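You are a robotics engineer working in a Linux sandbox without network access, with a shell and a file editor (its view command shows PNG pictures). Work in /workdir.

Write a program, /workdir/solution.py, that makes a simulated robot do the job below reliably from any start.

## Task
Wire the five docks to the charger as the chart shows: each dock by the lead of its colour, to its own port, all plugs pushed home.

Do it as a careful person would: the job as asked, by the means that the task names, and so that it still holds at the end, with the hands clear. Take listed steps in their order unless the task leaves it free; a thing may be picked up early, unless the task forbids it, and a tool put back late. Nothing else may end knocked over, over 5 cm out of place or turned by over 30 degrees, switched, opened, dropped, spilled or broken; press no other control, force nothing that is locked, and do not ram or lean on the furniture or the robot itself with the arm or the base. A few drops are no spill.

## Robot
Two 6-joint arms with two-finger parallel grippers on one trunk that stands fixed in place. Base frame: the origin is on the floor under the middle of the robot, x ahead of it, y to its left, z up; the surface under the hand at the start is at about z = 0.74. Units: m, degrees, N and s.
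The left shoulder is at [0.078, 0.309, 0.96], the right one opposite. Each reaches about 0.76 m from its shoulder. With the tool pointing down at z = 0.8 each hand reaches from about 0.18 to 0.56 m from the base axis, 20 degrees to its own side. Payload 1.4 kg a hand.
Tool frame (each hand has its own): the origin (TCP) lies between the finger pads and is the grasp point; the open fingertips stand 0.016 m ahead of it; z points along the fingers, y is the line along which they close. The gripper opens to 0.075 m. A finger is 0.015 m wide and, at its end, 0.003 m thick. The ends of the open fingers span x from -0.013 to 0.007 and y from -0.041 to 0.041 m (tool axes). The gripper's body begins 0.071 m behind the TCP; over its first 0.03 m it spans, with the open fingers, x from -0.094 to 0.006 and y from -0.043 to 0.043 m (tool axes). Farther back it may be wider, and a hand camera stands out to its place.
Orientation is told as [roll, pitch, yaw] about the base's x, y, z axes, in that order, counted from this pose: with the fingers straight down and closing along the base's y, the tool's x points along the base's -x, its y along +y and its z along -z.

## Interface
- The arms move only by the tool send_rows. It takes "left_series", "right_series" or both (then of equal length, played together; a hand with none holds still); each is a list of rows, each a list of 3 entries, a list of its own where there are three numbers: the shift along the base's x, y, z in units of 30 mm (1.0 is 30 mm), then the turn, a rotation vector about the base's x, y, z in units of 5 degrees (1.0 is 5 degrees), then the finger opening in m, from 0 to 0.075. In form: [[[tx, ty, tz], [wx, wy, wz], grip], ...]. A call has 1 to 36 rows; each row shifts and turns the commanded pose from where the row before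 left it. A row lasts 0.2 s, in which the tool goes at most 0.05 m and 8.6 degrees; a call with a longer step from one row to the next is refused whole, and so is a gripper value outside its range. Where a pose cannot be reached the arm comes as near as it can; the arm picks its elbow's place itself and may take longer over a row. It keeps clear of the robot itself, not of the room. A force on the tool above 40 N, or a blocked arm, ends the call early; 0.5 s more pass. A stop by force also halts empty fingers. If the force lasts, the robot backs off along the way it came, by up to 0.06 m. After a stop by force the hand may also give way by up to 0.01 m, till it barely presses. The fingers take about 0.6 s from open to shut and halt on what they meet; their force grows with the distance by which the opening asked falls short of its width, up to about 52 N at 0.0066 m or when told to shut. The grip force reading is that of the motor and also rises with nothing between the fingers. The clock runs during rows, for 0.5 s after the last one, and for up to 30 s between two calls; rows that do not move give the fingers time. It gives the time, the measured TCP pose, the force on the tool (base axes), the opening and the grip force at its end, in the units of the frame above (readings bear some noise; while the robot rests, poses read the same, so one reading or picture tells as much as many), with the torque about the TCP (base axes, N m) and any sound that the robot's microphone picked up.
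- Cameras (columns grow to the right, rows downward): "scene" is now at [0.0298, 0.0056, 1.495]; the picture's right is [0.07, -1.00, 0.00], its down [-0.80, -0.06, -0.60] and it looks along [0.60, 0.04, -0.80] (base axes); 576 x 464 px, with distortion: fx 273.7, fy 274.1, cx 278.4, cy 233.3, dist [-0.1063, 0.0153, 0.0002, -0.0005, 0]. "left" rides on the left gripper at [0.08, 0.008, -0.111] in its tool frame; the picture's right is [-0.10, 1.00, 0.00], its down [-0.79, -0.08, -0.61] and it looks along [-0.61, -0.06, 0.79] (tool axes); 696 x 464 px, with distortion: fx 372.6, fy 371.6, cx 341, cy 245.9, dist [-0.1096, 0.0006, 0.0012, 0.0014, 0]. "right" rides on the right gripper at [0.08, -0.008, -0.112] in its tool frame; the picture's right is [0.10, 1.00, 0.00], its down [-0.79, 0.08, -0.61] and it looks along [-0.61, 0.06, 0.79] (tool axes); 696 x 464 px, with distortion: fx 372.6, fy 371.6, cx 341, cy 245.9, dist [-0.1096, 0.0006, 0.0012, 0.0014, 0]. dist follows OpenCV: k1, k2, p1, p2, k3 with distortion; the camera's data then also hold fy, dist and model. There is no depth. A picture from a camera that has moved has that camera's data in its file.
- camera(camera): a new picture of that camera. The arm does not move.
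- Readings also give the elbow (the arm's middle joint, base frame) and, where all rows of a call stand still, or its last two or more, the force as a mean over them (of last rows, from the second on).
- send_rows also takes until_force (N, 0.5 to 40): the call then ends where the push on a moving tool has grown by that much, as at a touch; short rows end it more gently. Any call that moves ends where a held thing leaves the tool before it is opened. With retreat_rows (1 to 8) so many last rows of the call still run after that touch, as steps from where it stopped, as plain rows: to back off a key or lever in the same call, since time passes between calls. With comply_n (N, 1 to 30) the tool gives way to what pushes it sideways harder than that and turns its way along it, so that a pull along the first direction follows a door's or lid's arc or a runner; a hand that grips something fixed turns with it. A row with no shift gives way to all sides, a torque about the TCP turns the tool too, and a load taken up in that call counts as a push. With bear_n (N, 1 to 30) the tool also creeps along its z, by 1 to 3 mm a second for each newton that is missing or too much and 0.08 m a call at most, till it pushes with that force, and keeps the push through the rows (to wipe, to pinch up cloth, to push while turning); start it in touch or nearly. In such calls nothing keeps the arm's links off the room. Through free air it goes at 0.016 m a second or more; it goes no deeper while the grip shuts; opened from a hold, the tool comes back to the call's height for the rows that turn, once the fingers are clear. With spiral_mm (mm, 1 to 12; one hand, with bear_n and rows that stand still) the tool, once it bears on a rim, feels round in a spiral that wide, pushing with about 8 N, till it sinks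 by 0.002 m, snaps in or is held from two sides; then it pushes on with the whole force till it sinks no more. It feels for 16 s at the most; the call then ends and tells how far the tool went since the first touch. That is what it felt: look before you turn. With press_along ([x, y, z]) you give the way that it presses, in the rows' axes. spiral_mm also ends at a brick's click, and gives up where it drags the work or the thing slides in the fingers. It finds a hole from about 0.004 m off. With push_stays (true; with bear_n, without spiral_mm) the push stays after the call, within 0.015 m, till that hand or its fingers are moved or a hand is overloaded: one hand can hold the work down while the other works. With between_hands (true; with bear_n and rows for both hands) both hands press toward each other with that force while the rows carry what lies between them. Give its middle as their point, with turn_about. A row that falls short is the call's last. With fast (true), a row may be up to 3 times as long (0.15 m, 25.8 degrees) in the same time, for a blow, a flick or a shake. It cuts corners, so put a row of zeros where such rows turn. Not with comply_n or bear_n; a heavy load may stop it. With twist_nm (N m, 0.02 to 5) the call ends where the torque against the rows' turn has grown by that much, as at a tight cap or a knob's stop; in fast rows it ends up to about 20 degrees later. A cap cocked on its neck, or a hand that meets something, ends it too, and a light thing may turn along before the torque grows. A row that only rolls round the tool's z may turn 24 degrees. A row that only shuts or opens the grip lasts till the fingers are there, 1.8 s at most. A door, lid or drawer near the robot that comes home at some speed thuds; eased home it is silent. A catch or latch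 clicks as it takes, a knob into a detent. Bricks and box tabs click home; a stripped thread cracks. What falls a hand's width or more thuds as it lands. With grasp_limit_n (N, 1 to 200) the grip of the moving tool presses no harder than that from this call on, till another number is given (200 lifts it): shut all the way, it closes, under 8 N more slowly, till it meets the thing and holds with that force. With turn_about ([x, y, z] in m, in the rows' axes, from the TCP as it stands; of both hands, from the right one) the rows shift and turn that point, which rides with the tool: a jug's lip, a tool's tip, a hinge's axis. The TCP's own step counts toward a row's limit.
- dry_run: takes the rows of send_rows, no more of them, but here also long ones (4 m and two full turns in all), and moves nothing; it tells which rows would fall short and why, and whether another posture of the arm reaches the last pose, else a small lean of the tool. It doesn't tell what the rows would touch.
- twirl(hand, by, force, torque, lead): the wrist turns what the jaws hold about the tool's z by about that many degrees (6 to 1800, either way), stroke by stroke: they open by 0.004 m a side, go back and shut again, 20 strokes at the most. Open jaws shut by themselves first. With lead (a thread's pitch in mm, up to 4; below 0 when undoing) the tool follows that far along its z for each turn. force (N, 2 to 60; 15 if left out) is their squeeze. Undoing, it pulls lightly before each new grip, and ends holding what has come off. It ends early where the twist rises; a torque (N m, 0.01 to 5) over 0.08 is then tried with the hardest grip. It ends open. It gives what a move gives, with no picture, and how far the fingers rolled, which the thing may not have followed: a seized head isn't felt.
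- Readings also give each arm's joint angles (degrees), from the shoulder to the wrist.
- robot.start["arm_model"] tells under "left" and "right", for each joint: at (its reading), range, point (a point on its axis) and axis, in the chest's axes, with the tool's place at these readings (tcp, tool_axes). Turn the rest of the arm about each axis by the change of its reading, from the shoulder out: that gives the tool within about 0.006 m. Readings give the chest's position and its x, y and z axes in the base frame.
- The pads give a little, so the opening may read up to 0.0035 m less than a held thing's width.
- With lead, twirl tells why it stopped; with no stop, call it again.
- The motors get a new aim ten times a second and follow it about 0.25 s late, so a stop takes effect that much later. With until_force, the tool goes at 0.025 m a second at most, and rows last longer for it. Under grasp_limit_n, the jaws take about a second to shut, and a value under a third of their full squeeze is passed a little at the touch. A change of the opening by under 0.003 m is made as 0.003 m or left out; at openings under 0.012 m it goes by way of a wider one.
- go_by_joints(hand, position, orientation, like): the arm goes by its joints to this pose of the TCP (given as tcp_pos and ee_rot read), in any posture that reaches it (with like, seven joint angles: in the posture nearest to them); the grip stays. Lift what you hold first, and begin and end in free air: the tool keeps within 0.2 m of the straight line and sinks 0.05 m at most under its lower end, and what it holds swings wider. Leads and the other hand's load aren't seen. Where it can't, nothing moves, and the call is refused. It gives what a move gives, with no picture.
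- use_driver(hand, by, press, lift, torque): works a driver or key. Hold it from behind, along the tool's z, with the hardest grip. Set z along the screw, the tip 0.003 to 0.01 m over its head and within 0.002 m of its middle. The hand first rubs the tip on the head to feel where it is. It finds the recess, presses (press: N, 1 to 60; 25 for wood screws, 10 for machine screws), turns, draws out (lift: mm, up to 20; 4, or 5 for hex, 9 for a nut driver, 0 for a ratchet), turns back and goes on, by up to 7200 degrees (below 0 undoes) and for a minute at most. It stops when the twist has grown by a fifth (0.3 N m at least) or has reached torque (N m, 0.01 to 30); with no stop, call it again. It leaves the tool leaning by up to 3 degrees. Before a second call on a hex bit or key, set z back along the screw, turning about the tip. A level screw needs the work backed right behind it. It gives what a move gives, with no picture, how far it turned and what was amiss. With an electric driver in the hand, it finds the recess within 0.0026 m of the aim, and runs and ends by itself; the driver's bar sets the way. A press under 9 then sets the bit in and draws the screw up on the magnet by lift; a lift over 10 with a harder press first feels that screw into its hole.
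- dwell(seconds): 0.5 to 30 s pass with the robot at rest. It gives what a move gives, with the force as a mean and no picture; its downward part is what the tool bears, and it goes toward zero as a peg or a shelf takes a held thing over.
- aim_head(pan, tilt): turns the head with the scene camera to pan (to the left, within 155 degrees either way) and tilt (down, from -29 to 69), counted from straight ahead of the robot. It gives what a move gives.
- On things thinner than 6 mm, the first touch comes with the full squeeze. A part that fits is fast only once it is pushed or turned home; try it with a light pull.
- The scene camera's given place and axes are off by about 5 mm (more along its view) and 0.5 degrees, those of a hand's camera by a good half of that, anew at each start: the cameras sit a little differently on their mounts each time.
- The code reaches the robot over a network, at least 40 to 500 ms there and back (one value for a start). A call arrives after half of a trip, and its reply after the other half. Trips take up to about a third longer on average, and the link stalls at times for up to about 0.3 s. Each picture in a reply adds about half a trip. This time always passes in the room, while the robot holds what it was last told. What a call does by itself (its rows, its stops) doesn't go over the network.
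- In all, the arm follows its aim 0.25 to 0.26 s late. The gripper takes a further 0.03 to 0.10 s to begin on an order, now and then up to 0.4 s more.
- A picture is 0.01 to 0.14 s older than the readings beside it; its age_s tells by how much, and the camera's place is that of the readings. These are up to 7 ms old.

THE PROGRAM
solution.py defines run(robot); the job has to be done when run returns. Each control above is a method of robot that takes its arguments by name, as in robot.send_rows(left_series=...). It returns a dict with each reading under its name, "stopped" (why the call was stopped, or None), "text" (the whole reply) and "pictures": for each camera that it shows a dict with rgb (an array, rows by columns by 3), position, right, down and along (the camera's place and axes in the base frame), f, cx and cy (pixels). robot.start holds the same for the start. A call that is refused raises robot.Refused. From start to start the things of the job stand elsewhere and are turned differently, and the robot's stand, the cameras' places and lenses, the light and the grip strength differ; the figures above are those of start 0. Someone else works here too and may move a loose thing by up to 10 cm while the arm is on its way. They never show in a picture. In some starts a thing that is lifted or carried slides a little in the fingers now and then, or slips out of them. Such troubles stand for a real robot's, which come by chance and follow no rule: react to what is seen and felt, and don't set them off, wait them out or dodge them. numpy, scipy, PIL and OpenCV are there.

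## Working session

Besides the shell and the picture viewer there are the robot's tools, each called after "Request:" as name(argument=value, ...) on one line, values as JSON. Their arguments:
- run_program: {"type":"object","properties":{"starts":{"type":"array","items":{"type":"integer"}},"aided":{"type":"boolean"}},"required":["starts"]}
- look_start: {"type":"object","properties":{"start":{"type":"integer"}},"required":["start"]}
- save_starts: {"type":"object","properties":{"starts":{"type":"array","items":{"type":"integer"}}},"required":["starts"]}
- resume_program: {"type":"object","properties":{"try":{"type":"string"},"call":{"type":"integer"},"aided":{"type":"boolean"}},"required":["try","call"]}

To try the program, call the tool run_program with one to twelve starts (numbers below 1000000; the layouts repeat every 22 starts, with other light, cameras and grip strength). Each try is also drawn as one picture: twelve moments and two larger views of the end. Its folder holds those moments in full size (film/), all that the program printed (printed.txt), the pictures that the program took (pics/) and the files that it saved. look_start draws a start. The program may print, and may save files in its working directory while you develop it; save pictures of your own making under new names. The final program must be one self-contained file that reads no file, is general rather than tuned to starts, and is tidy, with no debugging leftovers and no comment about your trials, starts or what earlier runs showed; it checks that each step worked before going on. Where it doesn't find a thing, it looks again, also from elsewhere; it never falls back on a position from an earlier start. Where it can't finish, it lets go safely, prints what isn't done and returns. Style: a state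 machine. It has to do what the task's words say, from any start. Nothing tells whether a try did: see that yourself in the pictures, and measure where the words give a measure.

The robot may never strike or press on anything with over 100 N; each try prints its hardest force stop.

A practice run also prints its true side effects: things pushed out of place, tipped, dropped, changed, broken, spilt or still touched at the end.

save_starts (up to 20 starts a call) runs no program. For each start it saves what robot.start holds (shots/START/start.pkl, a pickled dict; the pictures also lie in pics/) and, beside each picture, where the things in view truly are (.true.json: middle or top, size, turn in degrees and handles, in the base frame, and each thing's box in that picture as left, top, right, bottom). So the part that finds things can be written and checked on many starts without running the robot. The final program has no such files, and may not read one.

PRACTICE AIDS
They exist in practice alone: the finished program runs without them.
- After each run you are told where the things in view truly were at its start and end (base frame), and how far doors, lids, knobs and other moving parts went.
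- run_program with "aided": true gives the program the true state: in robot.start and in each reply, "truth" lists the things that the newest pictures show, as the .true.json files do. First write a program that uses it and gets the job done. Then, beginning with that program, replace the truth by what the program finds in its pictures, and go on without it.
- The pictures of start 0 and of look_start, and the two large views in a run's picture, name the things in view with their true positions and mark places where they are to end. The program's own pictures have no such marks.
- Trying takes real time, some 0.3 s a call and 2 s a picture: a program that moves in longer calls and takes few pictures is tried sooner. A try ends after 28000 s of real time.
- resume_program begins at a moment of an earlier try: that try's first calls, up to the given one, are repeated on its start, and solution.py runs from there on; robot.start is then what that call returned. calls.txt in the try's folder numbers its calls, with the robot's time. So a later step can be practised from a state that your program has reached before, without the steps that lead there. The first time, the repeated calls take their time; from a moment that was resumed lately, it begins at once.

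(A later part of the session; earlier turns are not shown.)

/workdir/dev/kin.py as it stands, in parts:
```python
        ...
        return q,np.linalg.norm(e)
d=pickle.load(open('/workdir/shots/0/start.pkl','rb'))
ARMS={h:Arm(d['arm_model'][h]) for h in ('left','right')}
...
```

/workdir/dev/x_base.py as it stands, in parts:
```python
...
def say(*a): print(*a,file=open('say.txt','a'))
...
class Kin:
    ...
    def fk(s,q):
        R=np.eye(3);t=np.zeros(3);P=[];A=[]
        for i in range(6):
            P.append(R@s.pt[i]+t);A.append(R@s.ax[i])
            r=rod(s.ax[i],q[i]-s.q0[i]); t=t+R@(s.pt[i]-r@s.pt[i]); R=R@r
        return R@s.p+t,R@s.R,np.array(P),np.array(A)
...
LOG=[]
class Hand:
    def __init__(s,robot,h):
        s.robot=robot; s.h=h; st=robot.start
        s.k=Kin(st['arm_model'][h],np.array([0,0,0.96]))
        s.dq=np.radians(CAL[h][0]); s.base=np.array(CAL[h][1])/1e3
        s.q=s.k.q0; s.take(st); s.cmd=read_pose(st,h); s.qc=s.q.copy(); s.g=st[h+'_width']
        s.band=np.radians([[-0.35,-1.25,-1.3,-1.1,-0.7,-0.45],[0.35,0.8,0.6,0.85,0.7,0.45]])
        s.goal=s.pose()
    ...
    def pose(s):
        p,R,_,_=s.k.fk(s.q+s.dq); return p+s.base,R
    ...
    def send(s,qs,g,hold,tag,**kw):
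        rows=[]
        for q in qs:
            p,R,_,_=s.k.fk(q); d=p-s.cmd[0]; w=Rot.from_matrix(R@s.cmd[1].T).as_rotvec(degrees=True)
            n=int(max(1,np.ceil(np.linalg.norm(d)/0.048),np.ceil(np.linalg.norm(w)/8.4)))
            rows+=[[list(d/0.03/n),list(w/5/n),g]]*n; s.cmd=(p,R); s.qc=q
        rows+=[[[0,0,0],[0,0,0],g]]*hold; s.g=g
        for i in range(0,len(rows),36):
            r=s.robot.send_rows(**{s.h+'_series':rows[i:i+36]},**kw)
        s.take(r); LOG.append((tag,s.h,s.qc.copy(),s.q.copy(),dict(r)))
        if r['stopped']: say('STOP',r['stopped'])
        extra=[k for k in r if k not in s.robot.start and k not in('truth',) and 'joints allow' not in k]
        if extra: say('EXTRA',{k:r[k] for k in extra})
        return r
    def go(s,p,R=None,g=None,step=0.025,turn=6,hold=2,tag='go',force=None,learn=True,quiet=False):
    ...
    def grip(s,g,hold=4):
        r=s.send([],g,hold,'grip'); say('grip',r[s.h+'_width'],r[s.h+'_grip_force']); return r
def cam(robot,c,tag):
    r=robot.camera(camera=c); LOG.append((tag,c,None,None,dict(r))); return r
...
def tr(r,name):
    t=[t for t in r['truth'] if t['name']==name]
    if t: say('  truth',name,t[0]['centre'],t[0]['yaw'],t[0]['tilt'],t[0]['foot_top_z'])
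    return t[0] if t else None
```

View /workdir/tmp/a.png

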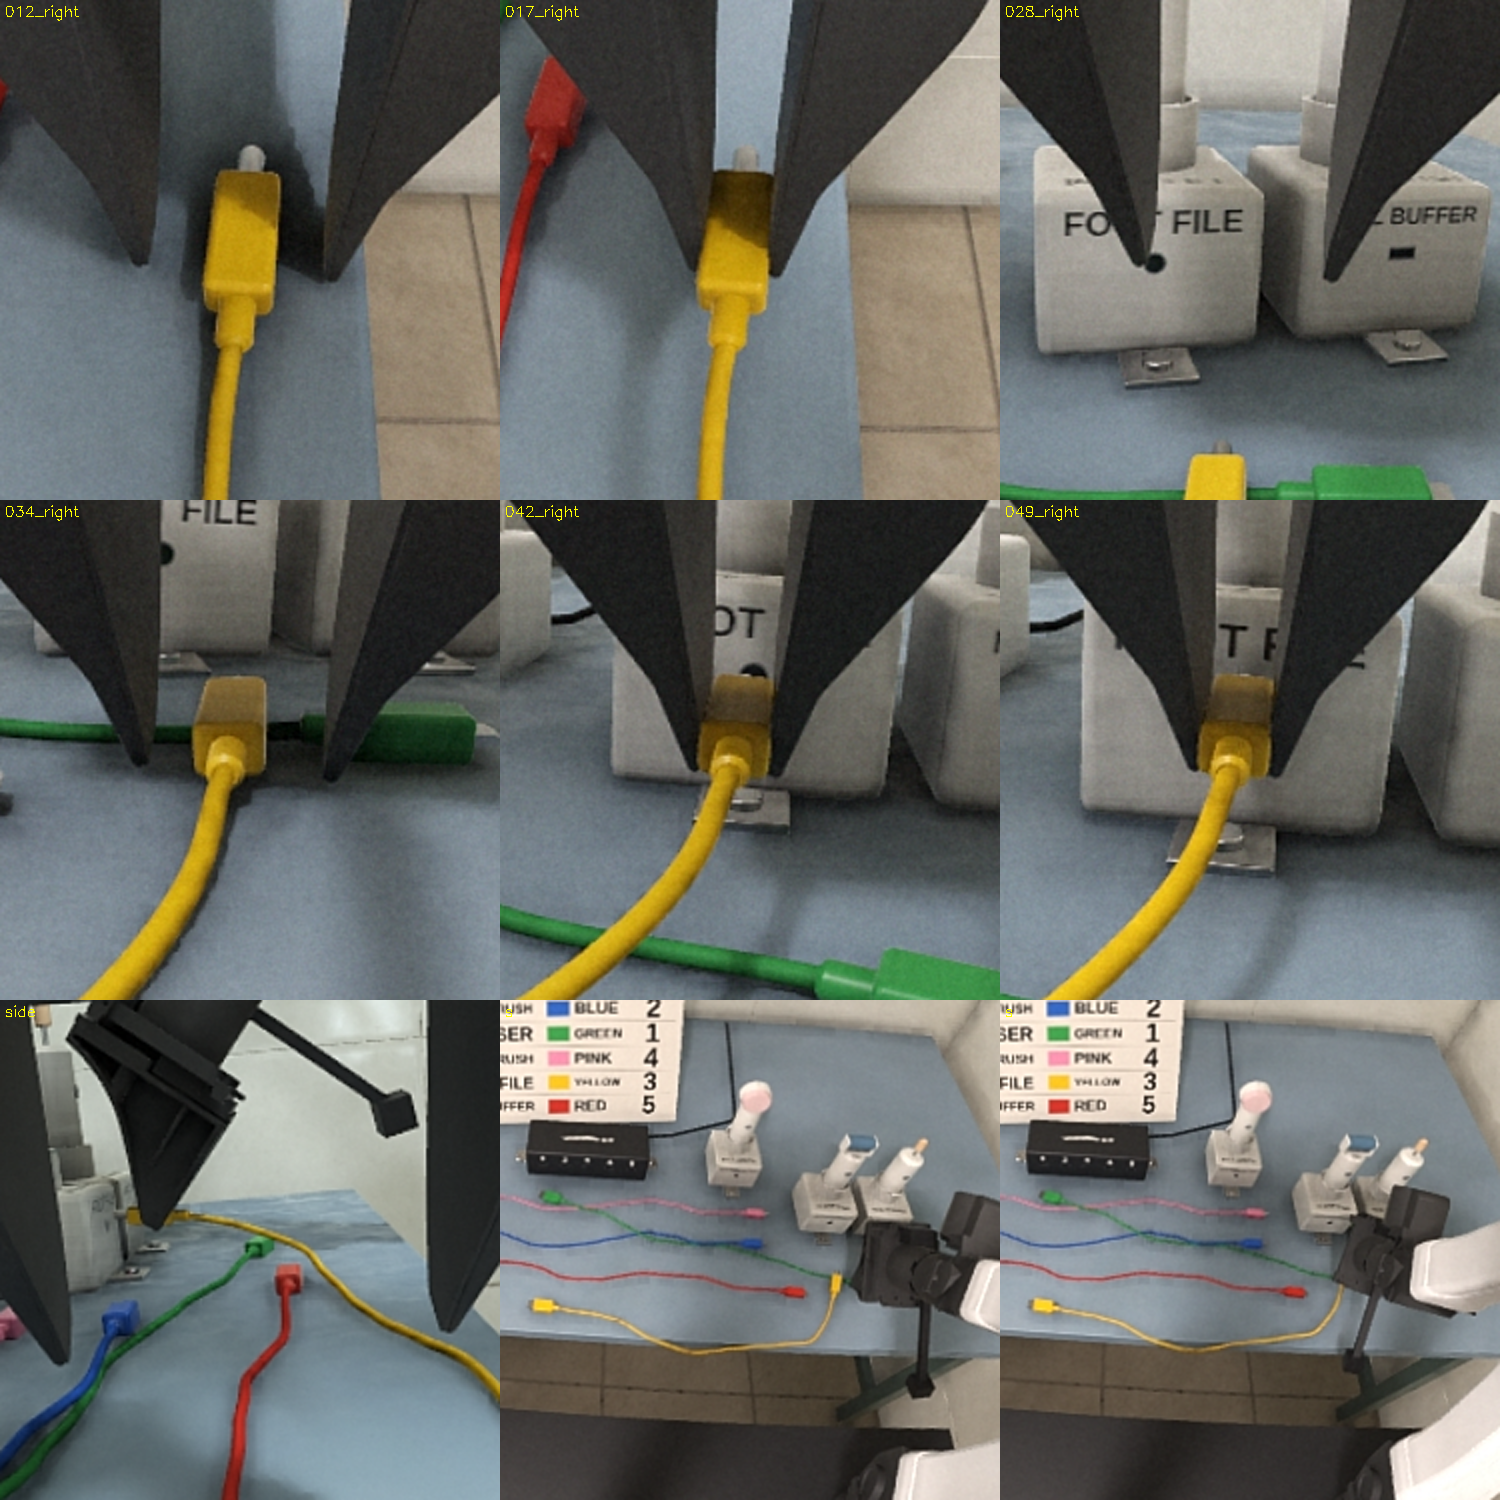

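```bash
cd /workdir; cat > dev/mkres.py <<'EOF'
import sys,pickle,base64
run,call,prog=sys.argv[1],int(sys.argv[2]),sys.argv[3]
L=pickle.load(open(f'/workdir/runs/{run}/log.pkl','rb'))[:call]
st={h:[e for e in L if e[1]==h and e[2] is not None][-1][2].tolist() for h in('left','right')}
am=pickle.load(open('/workdir/shots/0/start.pkl','rb'))['arm_model']
src=open('/workdir/dev/x_base.py').read()
src=src.replace("if k not in s.robot.start and","if k not in s.robot.start and 'mean force' not in k and 'text'!=k and")
src+=f"\nAM={am!r}\nST={st!r}\n"+'''
def resume(robot):
    robot.start['arm_model']=AM; out=[]
    for h in('left','right'):
        H=Hand(robot,h); H.qc=np.array(ST[h]); H.cmd=H.k.fk(H.qc)[:2]
        if H.g<0.02: H.g=0.0
        out.append(H)
    return out
UP=np.array([0,0,1.])
'''
open('/workdir/solution.py','w').write(src+open(prog).read())
EOF
cat > dev/x2.py <<'EOF'
def run(robot):
    L,H=resume(robot); name='yellow small plug'
    try:
        p,R=H.pose(); tip=np.array([0.4799,-0.392,0.7804])
        Q=Rot.from_rotvec([0,6,0],degrees=True).as_matrix(); R2=Q@R; off=Q@(p-tip)
        S=np.array([0.488,-0.39,0.772]); X=np.array([1.,0,0])
        for d in (-0.025,-0.012,-0.006,-0.002):
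            H.go(S+X*d+off,R2,step=0.006); tr(cam(robot,'right','pre'),name)
        cam(robot,'left','side')
        for f in (0,3,6,9,12,15,18,22,26):
            H.go(S+X*0.0+off+X*min(0.009,max(0.002,(H.pose()[0]-S-off)[0]+0.002)),R2,step=0.002,force=(X*f,S),tag='push%d'%f); tr(cam(robot,'right','push'),name)
            say({k:v for k,v in H.r.items() if 'sound' in k or 'hear' in k})
        cam(robot,'left','side')
        H.go(H.pose()[0],R2,force=(X*0,S)); H.grip(0.03); tr(cam(robot,'right','open'),name)
        H.go(H.pose()[0]+[-0.01,0,0.04]); tr(cam(robot,'right','open'),name);cam(robot,'left','side')
    finally:
        pickle.dump(LOG,open('log.pkl','wb'))
EOF
python3 dev/mkres.py 007_start0 43 dev/x2.py
```

```text
(no output)
```

Request:
resume_program(try="007_start0", call=43, aided=true)

```text
start 0: the program ran to its end; ended at 107 s after 34 calls; force stops 1, the hardest at 40 N; side effects: charge green lead b is still touched; charge yellow lead is still touched; picture: runs/008_start0/film.png
truly, at the start (base frame, m): blue lead middle [0.449, -0.026, 0.743]; blue flat plug middle [0.45, 0.218, 0.745], turned -1.0 degrees; blue small plug middle [0.456, -0.27, 0.746], turned -178.0 degrees; green lead middle [0.451, -0.186, 0.744]; green flat plug middle [0.519, 0.048, 0.746], turned -17.0 degrees; green small plug middle [0.393, -0.422, 0.745], turned 166.0 degrees; pink lead middle [0.514, -0.037, 0.742]; pink flat plug middle [0.516, 0.209, 0.745], turned 0.0 degrees; pink small plug middle [0.511, -0.283, 0.745], turned 180.0 degrees; yellow lead middle [0.332, -0.012, 0.742]; yellow flat plug middle [0.344, 0.234, 0.745], turned -3.0 degrees; yellow small plug middle [0.32, -0.258, 0.745], turned 177.0 degrees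; red lead middle [0.389, -0.079, 0.742]; red flat plug middle [0.402, 0.167, 0.745], turned -3.0 degrees; red small plug middle [0.377, -0.323, 0.745], turned 177.0 degrees; cordless toothbrush middle [0.533, 0.38, 0.883], turned -90.0 degrees
truly, at the end (base frame, m): blue lead middle [0.449, -0.026, 0.743]; blue small plug middle [0.455, -0.271, 0.746], turned -177.0 degrees; green lead middle [0.451, -0.189, 0.744]; green small plug middle [0.393, -0.427, 0.745], turned 169.0 degrees; pink lead middle [0.514, -0.037, 0.742]; pink small plug middle [0.511, -0.283, 0.745], turned 180.0 degrees; yellow lead middle [0.348, -0.218, 0.748]; yellow flat plug middle [0.329, 0.023, 0.745], turned -1.0 degrees; yellow small plug middle [0.464, -0.39, 0.771], turned -91.0 degrees; red lead middle [0.389, -0.079, 0.742]; red flat plug middle [0.402, 0.167, 0.745], turned -3.0 degrees; red small plug middle [0.377, -0.323, 0.745], turned 177.0 degrees; cordless foot file middle [0.533, -0.39, 0.86], turned -90.0 degrees; cordless nail buffer middle [0.533, -0.48, 0.861], turned -90.0 degrees; cordless face brush middle [0.613, -0.25, 0.865], turned -90.0 degrees; charging chart middle [0.779, 0.055, 0.873], turned -85.0 degrees
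```

```bash
cd /workdir; d=$(ls -d runs/008*); cat $d/say.txt | cut -c1-150; ls $d/pics/*.png | xargs -n1 basename | tr '\n' ' '
```

```text
go right [ 0.4332 -0.3878  0.7741] err [1.4 0.  1. ] [ 0.1 -0.1 -0. ] F [-2.1, -0.3, -3.5] w 0.0122 51.7
  truth yellow small plug [0.441, -0.389, 0.771] -90.0 90 [0.766, 0.777]
go right [ 0.4462 -0.3878  0.7741] err [ 2.7 -1.   3.5] [-0.1 -0.4 -0.1] F [-5.6, 1.5, 0.9] w 0.012 51.9
  truth yellow small plug [0.455, -0.391, 0.775] -90.0 90 [0.77, 0.781]
go right [ 0.4522 -0.3878  0.7741] err [ 1.2 -1.1  1.8] [-0.2 -0.3 -0.2] F [-7.1, 0.5, 2.3] w 0.012 52.0
  truth yellow small plug [0.46, -0.39, 0.773] -90.0 90 [0.768, 0.779]
go right [ 0.4562 -0.3878  0.7741] err [-0.1  0.1  2.1] [0.2 0.  0. ] F [-8.0, 0.1, 3.1] w 0.012 52.4
  truth yellow small plug [0.462, -0.39, 0.774] -90.0 90 [0.768, 0.78]
push0 right [ 0.4602 -0.3878  0.7741] err [-3.  -0.4  2.3] [ 0.3  0.6 -0.2] F [-10.8, 1.4, 5.1] w 0.012 52.2
  truth yellow small plug [0.463, -0.39, 0.774] -90.0 89 [0.768, 0.78]
{}
push3 right [ 0.4602 -0.3878  0.7741] err [-2.2  0.   2.7] [ 0.   0.5 -0.1] F [-8.5, -0.8, 4.7] w 0.012 51.9
  truth yellow small plug [0.464, -0.39, 0.774] -90.0 89 [0.768, 0.78]
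{}
push6 right [ 0.4602 -0.3878  0.7741] err [-1.8  0.4  3. ] [ 0.2  0.4 -0.1] F [-8.6, 0.6, 3.3] w 0.012 52.1
  truth yellow small plug [0.464, -0.39, 0.774] -90.0 89 [0.768, 0.78]
{}
push9 right [ 0.4605 -0.3878  0.7741] err [-1.8  0.5  3.4] [ 0.1  0.3 -0. ] F [-11.8, 1.4, 1.9] w 0.012 52.4
  truth yellow small plug [0.464, -0.39, 0.774] -90.0 89 [0.768, 0.78]
{}
push12 right [ 0.4607 -0.3878  0.7741] err [-0.8  0.6  4.7] [ 0.3  0.8 -0.1] F [-12.7, 1.4, 0.7] w 0.012 52.4
  truth yellow small plug [0.464, -0.39, 0.775] -90.0 89 [0.768, 0.781]
{}
push15 right [ 0.4619 -0.3878  0.7741] err [-1.3  0.9  5.1] [ 0.4  0.9 -0. ] F [-13.8, -0.2, -0.2] w 0.012 52.2
  truth yellow small plug [0.464, -0.39, 0.775] -90.0 88 [0.768, 0.781]
{}
push18 right [ 0.4626 -0.3878  0.7741] err [-1.4  1.2  5.7] [0.5 1.3 0.1] F [-14.6, -0.3, -1.8] w 0.012 52.5
  truth yellow small plug [0.464, -0.39, 0.775] -90.0 88 [0.768, 0.781]
{}
push22 right [ 0.4631 -0.3878  0.7741] err [-1.1  1.3  6.8] [ 0.7  1.9 -0. ] F [-14.4, 0.0, -2.4] w 0.012 52.0
  truth yellow small plug [0.465, -0.39, 0.775] -90.0 87 [0.768, 0.782]
{}
STOP stopped in row 6 (right hand): the arm was blocked; the commanded pose is now the measured one
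EXTRA {'stops so far': 1, 'stopped in row 6 (right hand)': 'the arm was blocked; the commanded pose is now the measured one'}
push26 right [ 0.464  -0.3878  0.7741] err [-4.2 -0.3  5.1] [ 0.6  3.3 -0.1] F [1.1, -0.9, -2.3] w 0.012 52.0
  truth yellow small plug [0.465, -0.39, 0.776] -90.0 86 [0.768, 0.783]
{}
EXTRA {'stops so far': 1}
go right [ 0.4598 -0.3881  0.7792] err [ -6.3  -5.3 -11.5] [ 1.7  3.  -1. ] F [-3.8, 5.2, 20.3] w 0.012 52.1
STOP stopped in row 1 (right hand): the force on the tool passed its limit at 40 N (the readings are from after the stop); the commanded pose is now t
EXTRA {'stops so far': '2, the hardest at 40 N', 'stopped in row 1 (right hand)': 'the force on the tool passed its limit at 40 N (the readings are fr
grip 0.03 0.0
  truth yellow small plug [0.464, -0.389, 0.771] -93.0 97 [0.763, 0.78]
EXTRA {'stops so far': '2, the hardest at 40 N'}
go right [ 0.426  -0.394   0.7926] err [-22.2  -3.5 -33.8] [ 1.8  7.4 -2. ] F [6.2, -1.4, -2.7] w 0.03 0.2
  truth yellow small plug [0.464, -0.39, 0.771] -91.0 98 [0.762, 0.78]
057_right.png 059_right.png 061_right.png 064_right.png 065_left.png 067_right.png 070_right.png 072_right.png 074_right.png 077_right.png 079_right.png 082_right.png 084_right.png 087_right.png 088_left.png 091_right.png 094_right.png 095_left.png 
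```

```bash
cd /workdir; ls; ls dev runs; cat dev/x_base.py; cat dev/kin.py; cat dev/geo.py
```

```text
dev
pics
runs
shots
solution.py
start0
tmp
dev:
a1.py
a2.py
a3.py
a4.py
a5.py
a6.py
base.py
e1.py
e2.py
e3.py
geo.py
kin.py
mkres.py
plot.py
sfm.py
sfm2.py
sfm3.py
sfm4.py
sfm5.py
sfm6.py
sfm7.py
sheet.py
x1.py
x2.py
x_base.py

runs:
003_start18
004_start0
005_start0
005_start5
006_start0
007_start0
008_start0
import time, pickle
import numpy as np, cv2
from scipy.spatial.transform import Rotation as Rot
np.set_printoptions(precision=4,suppress=True,linewidth=200)
R0=np.diag([-1.,1.,-1.])
def say(*a): print(*a,file=open('say.txt','a'))
def tool_R(yaw,pitch,roll=0):
    return Rot.from_euler('xyz',[roll,-pitch,yaw],degrees=True).as_matrix()@R0
def read_pose(r,h):
    return np.array(r[h+'_tcp_pos']),Rot.from_euler('xyz',r[h+'_ee_rot'],degrees=True).as_matrix()@R0
def rod(a,t):
    K=np.array([[0,-a[2],a[1]],[a[2],0,-a[0]],[-a[1],a[0],0]])
    return np.eye(3)+np.sin(t)*K+(1-np.cos(t))*K@K
class Kin:
    def __init__(s,m,chest):
        idx=[0,1,3,4,5,6]
        s.q0=np.radians(np.array(m['at'])[idx]); s.rng=np.radians(np.array(m['range'])[idx])
        s.pt=np.array(m['point'])[idx]+chest; s.ax=np.array(m['axis'])[idx]; s.ax/=np.linalg.norm(s.ax,axis=1)[:,None]
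        s.p=np.array(m['tcp'])+chest; s.R=Rot.from_matrix(np.array(m['tool_axes']).T).as_matrix()
    def fk(s,q):
        R=np.eye(3);t=np.zeros(3);P=[];A=[]
        for i in range(6):
            P.append(R@s.pt[i]+t);A.append(R@s.ax[i])
            r=rod(s.ax[i],q[i]-s.q0[i]); t=t+R@(s.pt[i]-r@s.pt[i]); R=R@r
        return R@s.p+t,R@s.R,np.array(P),np.array(A)
    def ik(s,p,R,q,it=60):
        q=q.copy()
        for _ in range(it):
            pp,RR,P,A=s.fk(q)
            e=np.r_[p-pp,0.2*Rot.from_matrix(R@RR.T).as_rotvec()]
            if np.linalg.norm(e)<2e-6: break
            J=np.vstack([np.cross(A,pp-P).T,0.2*A.T])
            d=np.linalg.solve(J.T@J+1e-5*np.eye(6),J.T@e)
            d*=min(1,0.4/np.abs(d).max())
            q=np.clip(q+d,s.rng[:,0],s.rng[:,1])
        return q,np.linalg.norm(e)
CAL={'left':([-0.02,0.43,0.94,-1.14,-0.06,-1.05],[2.7,-0.9,4.1]),'right':([-0.02,0.56,1.24,4.41,-0.55,4.2],[28.6,-5.3,-0.6])}
KP=np.array([80,80,80,40,10,10.])
LOG=[]
class Hand:
    def __init__(s,robot,h):
        s.robot=robot; s.h=h; st=robot.start
        s.k=Kin(st['arm_model'][h],np.array([0,0,0.96]))
        s.dq=np.radians(CAL[h][0]); s.base=np.array(CAL[h][1])/1e3
        s.q=s.k.q0; s.take(st); s.cmd=read_pose(st,h); s.qc=s.q.copy(); s.g=st[h+'_width']
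        s.band=np.radians([[-0.35,-1.25,-1.3,-1.1,-0.7,-0.45],[0.35,0.8,0.6,0.85,0.7,0.45]])
        s.goal=s.pose()
    def take(s,r):
        s.r=r; s.q,_=s.k.ik(*read_pose(r,s.h),s.q)
    def pose(s):
        p,R,_,_=s.k.fk(s.q+s.dq); return p+s.base,R
    def inv(s,p,R,q):
        q,e=s.k.ik(p-s.base,R,q+s.dq); assert e<1e-3,('unreachable',p,np.degrees(q)); return q-s.dq
    def send(s,qs,g,hold,tag,**kw):
        rows=[]
        for q in qs:
            p,R,_,_=s.k.fk(q); d=p-s.cmd[0]; w=Rot.from_matrix(R@s.cmd[1].T).as_rotvec(degrees=True)
            n=int(max(1,np.ceil(np.linalg.norm(d)/0.048),np.ceil(np.linalg.norm(w)/8.4)))
            rows+=[[list(d/0.03/n),list(w/5/n),g]]*n; s.cmd=(p,R); s.qc=q
        rows+=[[[0,0,0],[0,0,0],g]]*hold; s.g=g
        for i in range(0,len(rows),36):
            r=s.robot.send_rows(**{s.h+'_series':rows[i:i+36]},**kw)
        s.take(r); LOG.append((tag,s.h,s.qc.copy(),s.q.copy(),dict(r)))
        if r['stopped']: say('STOP',r['stopped'])
        extra=[k for k in r if k not in s.robot.start and k not in('truth',) and 'joints allow' not in k]
        if extra: say('EXTRA',{k:r[k] for k in extra})
        return r
    def go(s,p,R=None,g=None,step=0.025,turn=6,hold=2,tag='go',force=None,learn=True,quiet=False):
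        p=np.array(p,float); R=s.goal[1] if R is None else R; g=s.g if g is None else g
        p0,Q=s.pose(); w=Rot.from_matrix(R@Q.T).as_rotvec()
        n=int(max(1,np.ceil(np.linalg.norm(p-p0)/step),np.ceil(np.degrees(np.linalg.norm(w))/turn)))
        q=s.q; qs=[]; mid=s.band.mean(0); half=(s.band[1]-s.band[0])/2; lead=np.clip((s.qc-s.q-mid)/half,-1,1); q00=q
        for k in range(1,n+1):
            qn=s.inv(p0+(p-p0)*k/n,Rot.from_rotvec(w*k/n).as_matrix()@Q,q)
            dq=qn-q; lead=np.where(abs(dq)>np.radians(0.06)/n,np.sign(dq),0.0); q=qn
            ff=mid+lead*half
            if force is not None:
                pp,_,P,A=s.k.fk(q); ff=ff+np.cross(A,force[1]-s.base-P)@force[0]/KP
            qs.append(q+ff)
        r=s.send(qs,g,hold,tag); s.goal=(p,R)
        moved=(s.q-q00)*lead>np.radians(0.5)
        if learn and force is None and hold>=2:
            for j in np.nonzero(moved)[0]:
                i=int(lead[j]>0); s.band[i,j]+=0.3*((s.qc-s.q)[j]-s.band[i,j])
        pp,RR=s.pose()
        if not quiet: say(tag,s.h,p,'err',((pp-p)*1e3).round(1),Rot.from_matrix(RR@R.T).as_rotvec(degrees=True).round(1),'F',r[s.h+'_contact_force'],'w',r[s.h+'_width'],r[s.h+'_grip_force'])
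        return r
    def grip(s,g,hold=4):
        r=s.send([],g,hold,'grip'); say('grip',r[s.h+'_width'],r[s.h+'_grip_force']); return r
def cam(robot,c,tag):
    r=robot.camera(camera=c); LOG.append((tag,c,None,None,dict(r))); return r
def truth(robot,name):
    r=cam(robot,'scene','truth')
    t=[t for t in r['truth'] if t['name']==name]
    if t: say('  truth',name,t[0]['centre'],t[0]['yaw'],t[0]['tilt'],t[0]['foot_top_z'])
    return t[0] if t else None
def tr(r,name):
    t=[t for t in r['truth'] if t['name']==name]
    if t: say('  truth',name,t[0]['centre'],t[0]['yaw'],t[0]['tilt'],t[0]['foot_top_z'])
    return t[0] if t else None
import numpy as np, pickle
from scipy.spatial.transform import Rotation as Rot
R0=np.diag([-1.,1.,-1.])
def tool_R(yaw,pitch,roll=0):
    return Rot.from_euler('xyz',[roll,-pitch,yaw],degrees=True).as_matrix()@R0
def rod(a,t):
    K=np.array([[0,-a[2],a[1]],[a[2],0,-a[0]],[-a[1],a[0],0]])
    return np.eye(3)+np.sin(t)*K+(1-np.cos(t))*K@K
class Arm:
    def __init__(s,m,chest=(0,0,0.96)):
        idx=[0,1,3,4,5,6]
        s.q0=np.radians(np.array(m['at'])[idx]); s.rng=np.radians(np.array(m['range'])[idx])
        s.pt=np.array(m['point'])[idx]+chest; s.ax=np.array(m['axis'])[idx]; s.ax/=np.linalg.norm(s.ax,axis=1)[:,None]
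        s.p=np.array(m['tcp'])+chest; s.R=np.array(m['tool_axes']).T
    def fk(s,q):
        R=np.eye(3);t=np.zeros(3);P=[];A=[]
        for i in range(6):
            P.append(R@s.pt[i]+t);A.append(R@s.ax[i])
            r=rod(s.ax[i],q[i]-s.q0[i]); t=t+R@(s.pt[i]-r@s.pt[i]); R=R@r
        return R@s.p+t,R@s.R,np.array(P),np.array(A)
    def ik(s,p,R,q=None,it=60):
        q=s.q0.copy() if q is None else q.copy()
        for _ in range(it):
            pp,RR,P,A=s.fk(q)
            e=np.r_[p-pp,0.2*Rot.from_matrix(R@RR.T).as_rotvec()]
            if np.linalg.norm(e)<1e-4: break
            J=np.vstack([np.cross(A,pp-P).T,0.2*A.T])
            d=np.linalg.solve(J.T@J+1e-4*np.eye(6),J.T@e)
            d*=min(1,0.4/np.abs(d).max())
            q=np.clip(q+d,s.rng[:,0],s.rng[:,1])
        return q,np.linalg.norm(e)
d=pickle.load(open('/workdir/shots/0/start.pkl','rb'))
ARMS={h:Arm(d['arm_model'][h]) for h in ('left','right')}
if __name__=='__main__':
  for h,yaw,pitch in [('left',90,40),('right',90,40),('left',-90,40),('right',-90,40),('left',0,40),('right',0,40)]:
    print(h,yaw,pitch,' rows x=0.6..0.2, cols y=0.55..-0.55; margin in deg')
    a=ARMS[h]
    ys=np.arange(0.55,-0.56,-0.05)
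    print('     ',' '.join('%3d'%round(y*100) for y in ys))
    for x in np.arange(0.6,0.19,-0.05):
        row=[]
        for y in ys:
            q,e=a.ik(np.array([x,y,0.752]),tool_R(yaw,pitch))
            m=np.degrees(np.minimum(q-a.rng[:,0],a.rng[:,1]-q)).min()
            row.append('%3d'%m if e<1e-3 else '  .')
        print('%.2f '%x,' '.join(row))
import numpy as np, cv2
from scipy.spatial.transform import Rotation as Rot
from scipy.optimize import least_squares
np.set_printoptions(precision=4,suppress=True,linewidth=200)
class Cam:
    def __init__(s,p,R=None,t=None):
        s.K=np.array([[p['f'],0,p['cx']],[0,p.get('fy',p['f']),p['cy']],[0,0,1.]]); s.D=np.array(p['dist'],float)
        s.R=np.array([p['right'],p['down'],p['along']]).T if R is None else R
        u,_,v=np.linalg.svd(s.R); s.R=u@v
        s.t=np.array(p['position'],float) if t is None else t
        s.p=p
    def moved(s,x):
        return Cam(s.p,Rot.from_rotvec(x[:3]).as_matrix()@s.R,s.t+x[3:6])
    def proj(s,P):
        Q=(np.asarray(P,float)-s.t)@s.R
        x=Q[...,0]/Q[...,2]; y=Q[...,1]/Q[...,2]; r=x*x+y*y; k1,k2,p1,p2,k3=s.D
        g=1+r*(k1+r*(k2+r*k3))
        return np.stack([s.K[0,0]*(x*g+2*p1*x*y+p2*(r+2*x*x))+s.K[0,2], s.K[1,1]*(y*g+p1*(r+2*y*y)+2*p2*x*y)+s.K[1,2]],-1)
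    def ray(s,uv):
        uv=np.asarray(uv,float)
        n=cv2.undistortPointsIter(uv.reshape(-1,1,2),s.K,s.D,None,None,(3,40,1e-9)).reshape(uv.shape)
        return np.concatenate([n,np.ones(uv.shape[:-1]+(1,))],-1)@s.R.T
    def on_plane(s,uv,axis,val):
        d=s.ray(uv); return s.t+d*((val-s.t[axis])/d[...,axis])[...,None]
```

```bash
cd /workdir; cat dev/x1.py; cat dev/x2.py; cat dev/mkres.py; cat dev/sheet.py; ls runs/008_start0 runs/008_start0/pics; cat runs/008_start0/calls.txt | tail -60
```

```text
UP=np.array([0,0,1.])
def tcp_for(c,yaw,pitch):
    R=tool_R(yaw,pitch); off=np.array([-0.001,0,0.0095])
    return np.array(c)-R@off,R
def pick(robot,H,name,yaw_off,pitch):
    t=truth(robot,name); yaw=t['yaw']+90+yaw_off
    c=np.array(t['centre']); c[2]=0.7455
    p,R=tcp_for(c,yaw,pitch)
    H.go(p+UP*0.07,R,g=0.034); cam(robot,H.h,'hover')
    H.go(p+UP*0.015,step=0.015); H.go(p+UP*0.015); cam(robot,H.h,'low')
    H.go(p,step=0.008); cam(robot,H.h,'down')
    H.grip(0.0); tr(cam(robot,H.h,'closed'),name)
    H.go(p+UP*0.03,step=0.01); tr(cam(robot,H.h,'lifted'),name)
def run(robot):
    L=Hand(robot,'left'); H=Hand(robot,'right')
    try:
        L.go([0.25,0.5,1.0],tool_R(0,0))
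        name='yellow small plug'
        H.go([0.32,-0.26,0.9],tool_R(-90,0))
        pick(robot,H,name,0,0)
        p,R=tcp_for([0.39,-0.39,0.7455],0,0)
        H.go(p+UP*0.03,R,step=0.015); truth(robot,name)
        H.go(p,step=0.008); H.grip(0.03); H.go(p+UP*0.06); 
        H.go([0.35,-0.39,0.83],tool_R(0,38))
        pick(robot,H,name,0,38); truth(robot,name)
        S=np.array([0.488,-0.39,0.772])
        for d in (0.03,0.02,0.02,0.01):
            p,R=tcp_for(S-[0.023+d,0,0],0,38); H.go(p,R,step=0.01); tr(cam(robot,'right','pre'),name)
        L.go([0.3,0.1,0.95],tool_R(-60,20)); L.go([0.38,-0.08,0.80],tool_R(-85,40)); cam(robot,'left','side')
    finally:
        pickle.dump(LOG,open('log.pkl','wb'))
def run(robot):
    L,H=resume(robot); name='yellow small plug'
    try:
        p,R=H.pose(); tip=np.array([0.4799,-0.392,0.7804])
        Q=Rot.from_rotvec([0,6,0],degrees=True).as_matrix(); R2=Q@R; off=Q@(p-tip)
        S=np.array([0.488,-0.39,0.772]); X=np.array([1.,0,0])
        for d in (-0.025,-0.012,-0.006,-0.002):
            H.go(S+X*d+off,R2,step=0.006); tr(cam(robot,'right','pre'),name)
        cam(robot,'left','side')
        for f in (0,3,6,9,12,15,18,22,26):
            H.go(S+X*0.0+off+X*min(0.009,max(0.002,(H.pose()[0]-S-off)[0]+0.002)),R2,step=0.002,force=(X*f,S),tag='push%d'%f); tr(cam(robot,'right','push'),name)
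            say({k:v for k,v in H.r.items() if 'sound' in k or 'hear' in k})
        cam(robot,'left','side')
        H.go(H.pose()[0],R2,force=(X*0,S)); H.grip(0.03); tr(cam(robot,'right','open'),name)
        H.go(H.pose()[0]+[-0.01,0,0.04]); tr(cam(robot,'right','open'),name);cam(robot,'left','side')
    finally:
        pickle.dump(LOG,open('log.pkl','wb'))
import sys,pickle,base64
run,call,prog=sys.argv[1],int(sys.argv[2]),sys.argv[3]
L=pickle.load(open(f'/workdir/runs/{run}/log.pkl','rb'))[:call]
st={h:[e for e in L if e[1]==h and e[2] is not None][-1][2].tolist() for h in('left','right')}
am=pickle.load(open('/workdir/shots/0/start.pkl','rb'))['arm_model']
src=open('/workdir/dev/x_base.py').read()
src=src.replace("if k not in s.robot.start and","if k not in s.robot.start and 'mean force' not in k and 'text'!=k and")
src+=f"\nAM={am!r}\nST={st!r}\n"+'''
def resume(robot):
    robot.start['arm_model']=AM; out=[]
    for h in('left','right'):
        H=Hand(robot,h); H.qc=np.array(ST[h]); H.cmd=H.k.fk(H.qc)[:2]
        if H.g<0.02: H.g=0.0
        out.append(H)
    return out
UP=np.array([0,0,1.])
'''
open('/workdir/solution.py','w').write(src+open(prog).read())
import sys,cv2,numpy as np
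def sheet(ims,cols,out,labels=None):
    h=max(i.shape[0] for i in ims); w=max(i.shape[1] for i in ims)
    rows=-(-len(ims)//cols); S=np.zeros((rows*h,cols*w,3),np.uint8)
    for k,i in enumerate(ims):
        i=i.copy()
        if labels: cv2.putText(i,str(labels[k]),(4,16),0,0.5,(0,255,255),1)
        S[k//cols*h:k//cols*h+i.shape[0],k%cols*w:k%cols*w+i.shape[1]]=i
    cv2.imwrite(out,S)
if __name__=='__main__':
    fs=sys.argv[2:]
    ims=[cv2.imread(f) for f in fs]
    ims=[i[::-1,::-1] if 'scene' not in f and 'film' not in f else i for i,f in zip(ims,fs)]
    sheet(ims,int(sys.argv[1]),'/workdir/tmp/a.png',[f.split('/')[-1] for f in fs])
runs/008_start0:
calls.txt
film
film.png
log.pkl
pics
printed.txt
say.txt
solution.py

runs/008_start0/pics:
057_right.json
057_right.png
059_right.json
059_right.png
061_right.json
061_right.png
064_right.json
064_right.png
065_left.json
065_left.png
067_right.json
067_right.png
070_right.json
070_right.png
072_right.json
072_right.png
074_right.json
074_right.png
077_right.json
077_right.png
079_right.json
079_right.png
082_right.json
082_right.png
084_right.json
084_right.png
087_right.json
087_right.png
088_left.json
088_left.png
091_right.json
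091_right.png
094_right.json
094_right.png
095_left.json
095_left.png
18 30.1 s send_rows
19 32.0 s send_rows
20 34.9 s send_rows
21 35.3 s camera
22 37.6 s send_rows
23 38.0 s camera
24 40.3 s send_rows
25 41.8 s send_rows
26 42.2 s camera
27 44.2 s send_rows
28 44.6 s camera
29 46.7 s send_rows
30 47.1 s camera
31 49.1 s send_rows
32 49.5 s camera
33 50.0 s camera
34 52.5 s send_rows
35 52.8 s camera
36 54.5 s send_rows
37 54.9 s camera
38 56.5 s send_rows
39 56.9 s camera
40 58.6 s send_rows
41 59.0 s camera
42 63.8 s send_rows
43 67.1 s send_rows
44 69.0 s send_rows
45 69.4 s camera
46 71.4 s send_rows
47 71.8 s camera
48 73.4 s send_rows
49 73.8 s camera
50 75.5 s send_rows
51 75.9 s camera
52 76.5 s camera
53 78.7 s send_rows
54 79.0 s camera
55 80.9 s send_rows
56 81.3 s camera
57 83.2 s send_rows
58 83.6 s camera
59 85.5 s send_rows
60 85.8 s camera
61 87.8 s send_rows
62 88.2 s camera
63 90.3 s send_rows
64 90.9 s camera
65 93.0 s send_rows
66 93.4 s camera
67 95.7 s send_rows
68 96.0 s camera
69 98.8 s send_rows
70 99.2 s camera
71 99.8 s camera
72 101.8 s send_rows
73 103.0 s send_rows
74 103.4 s camera
75 105.3 s send_rows
76 105.7 s camera
77 106.2 s camera
```

```bash
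cd /workdir; P=runs/008_start0/pics; python3 dev/sheet.py 3 $P/057_right.png $P/064_right.png $P/087_right.png $P/065_left.png $P/091_right.png $P/095_left.png; cat runs/008_start0/say.txt | cut -c1-220
```

```text
go right [ 0.4332 -0.3878  0.7741] err [1.4 0.  1. ] [ 0.1 -0.1 -0. ] F [-2.1, -0.3, -3.5] w 0.0122 51.7
  truth yellow small plug [0.441, -0.389, 0.771] -90.0 90 [0.766, 0.777]
go right [ 0.4462 -0.3878  0.7741] err [ 2.7 -1.   3.5] [-0.1 -0.4 -0.1] F [-5.6, 1.5, 0.9] w 0.012 51.9
  truth yellow small plug [0.455, -0.391, 0.775] -90.0 90 [0.77, 0.781]
go right [ 0.4522 -0.3878  0.7741] err [ 1.2 -1.1  1.8] [-0.2 -0.3 -0.2] F [-7.1, 0.5, 2.3] w 0.012 52.0
  truth yellow small plug [0.46, -0.39, 0.773] -90.0 90 [0.768, 0.779]
go right [ 0.4562 -0.3878  0.7741] err [-0.1  0.1  2.1] [0.2 0.  0. ] F [-8.0, 0.1, 3.1] w 0.012 52.4
  truth yellow small plug [0.462, -0.39, 0.774] -90.0 90 [0.768, 0.78]
push0 right [ 0.4602 -0.3878  0.7741] err [-3.  -0.4  2.3] [ 0.3  0.6 -0.2] F [-10.8, 1.4, 5.1] w 0.012 52.2
  truth yellow small plug [0.463, -0.39, 0.774] -90.0 89 [0.768, 0.78]
{}
push3 right [ 0.4602 -0.3878  0.7741] err [-2.2  0.   2.7] [ 0.   0.5 -0.1] F [-8.5, -0.8, 4.7] w 0.012 51.9
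  truth yellow small plug [0.464, -0.39, 0.774] -90.0 89 [0.768, 0.78]
{}
push6 right [ 0.4602 -0.3878  0.7741] err [-1.8  0.4  3. ] [ 0.2  0.4 -0.1] F [-8.6, 0.6, 3.3] w 0.012 52.1
  truth yellow small plug [0.464, -0.39, 0.774] -90.0 89 [0.768, 0.78]
{}
push9 right [ 0.4605 -0.3878  0.7741] err [-1.8  0.5  3.4] [ 0.1  0.3 -0. ] F [-11.8, 1.4, 1.9] w 0.012 52.4
  truth yellow small plug [0.464, -0.39, 0.774] -90.0 89 [0.768, 0.78]
{}
push12 right [ 0.4607 -0.3878  0.7741] err [-0.8  0.6  4.7] [ 0.3  0.8 -0.1] F [-12.7, 1.4, 0.7] w 0.012 52.4
  truth yellow small plug [0.464, -0.39, 0.775] -90.0 89 [0.768, 0.781]
{}
push15 right [ 0.4619 -0.3878  0.7741] err [-1.3  0.9  5.1] [ 0.4  0.9 -0. ] F [-13.8, -0.2, -0.2] w 0.012 52.2
  truth yellow small plug [0.464, -0.39, 0.775] -90.0 88 [0.768, 0.781]
{}
push18 right [ 0.4626 -0.3878  0.7741] err [-1.4  1.2  5.7] [0.5 1.3 0.1] F [-14.6, -0.3, -1.8] w 0.012 52.5
  truth yellow small plug [0.464, -0.39, 0.775] -90.0 88 [0.768, 0.781]
{}
push22 right [ 0.4631 -0.3878  0.7741] err [-1.1  1.3  6.8] [ 0.7  1.9 -0. ] F [-14.4, 0.0, -2.4] w 0.012 52.0
  truth yellow small plug [0.465, -0.39, 0.775] -90.0 87 [0.768, 0.782]
{}
STOP stopped in row 6 (right hand): the arm was blocked; the commanded pose is now the measured one
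EXTRA {'stops so far': 1, 'stopped in row 6 (right hand)': 'the arm was blocked; the commanded pose is now the measured one'}
push26 right [ 0.464  -0.3878  0.7741] err [-4.2 -0.3  5.1] [ 0.6  3.3 -0.1] F [1.1, -0.9, -2.3] w 0.012 52.0
  truth yellow small plug [0.465, -0.39, 0.776] -90.0 86 [0.768, 0.783]
{}
EXTRA {'stops so far': 1}
go right [ 0.4598 -0.3881  0.7792] err [ -6.3  -5.3 -11.5] [ 1.7  3.  -1. ] F [-3.8, 5.2, 20.3] w 0.012 52.1
STOP stopped in row 1 (right hand): the force on the tool passed its limit at 40 N (the readings are from after the stop); the commanded pose is now the measured one
EXTRA {'stops so far': '2, the hardest at 40 N', 'stopped in row 1 (right hand)': 'the force on the tool passed its limit at 40 N (the readings are from after the stop); the commanded pose is now the measured one'}
grip 0.03 0.0
  truth yellow small plug [0.464, -0.389, 0.771] -93.0 97 [0.763, 0.78]
EXTRA {'stops so far': '2, the hardest at 40 N'}
go right [ 0.426  -0.394   0.7926] err [-22.2  -3.5 -33.8] [ 1.8  7.4 -2. ] F [6.2, -1.4, -2.7] w 0.03 0.2
  truth yellow small plug [0.464, -0.39, 0.771] -91.0 98 [0.762, 0.78]
```

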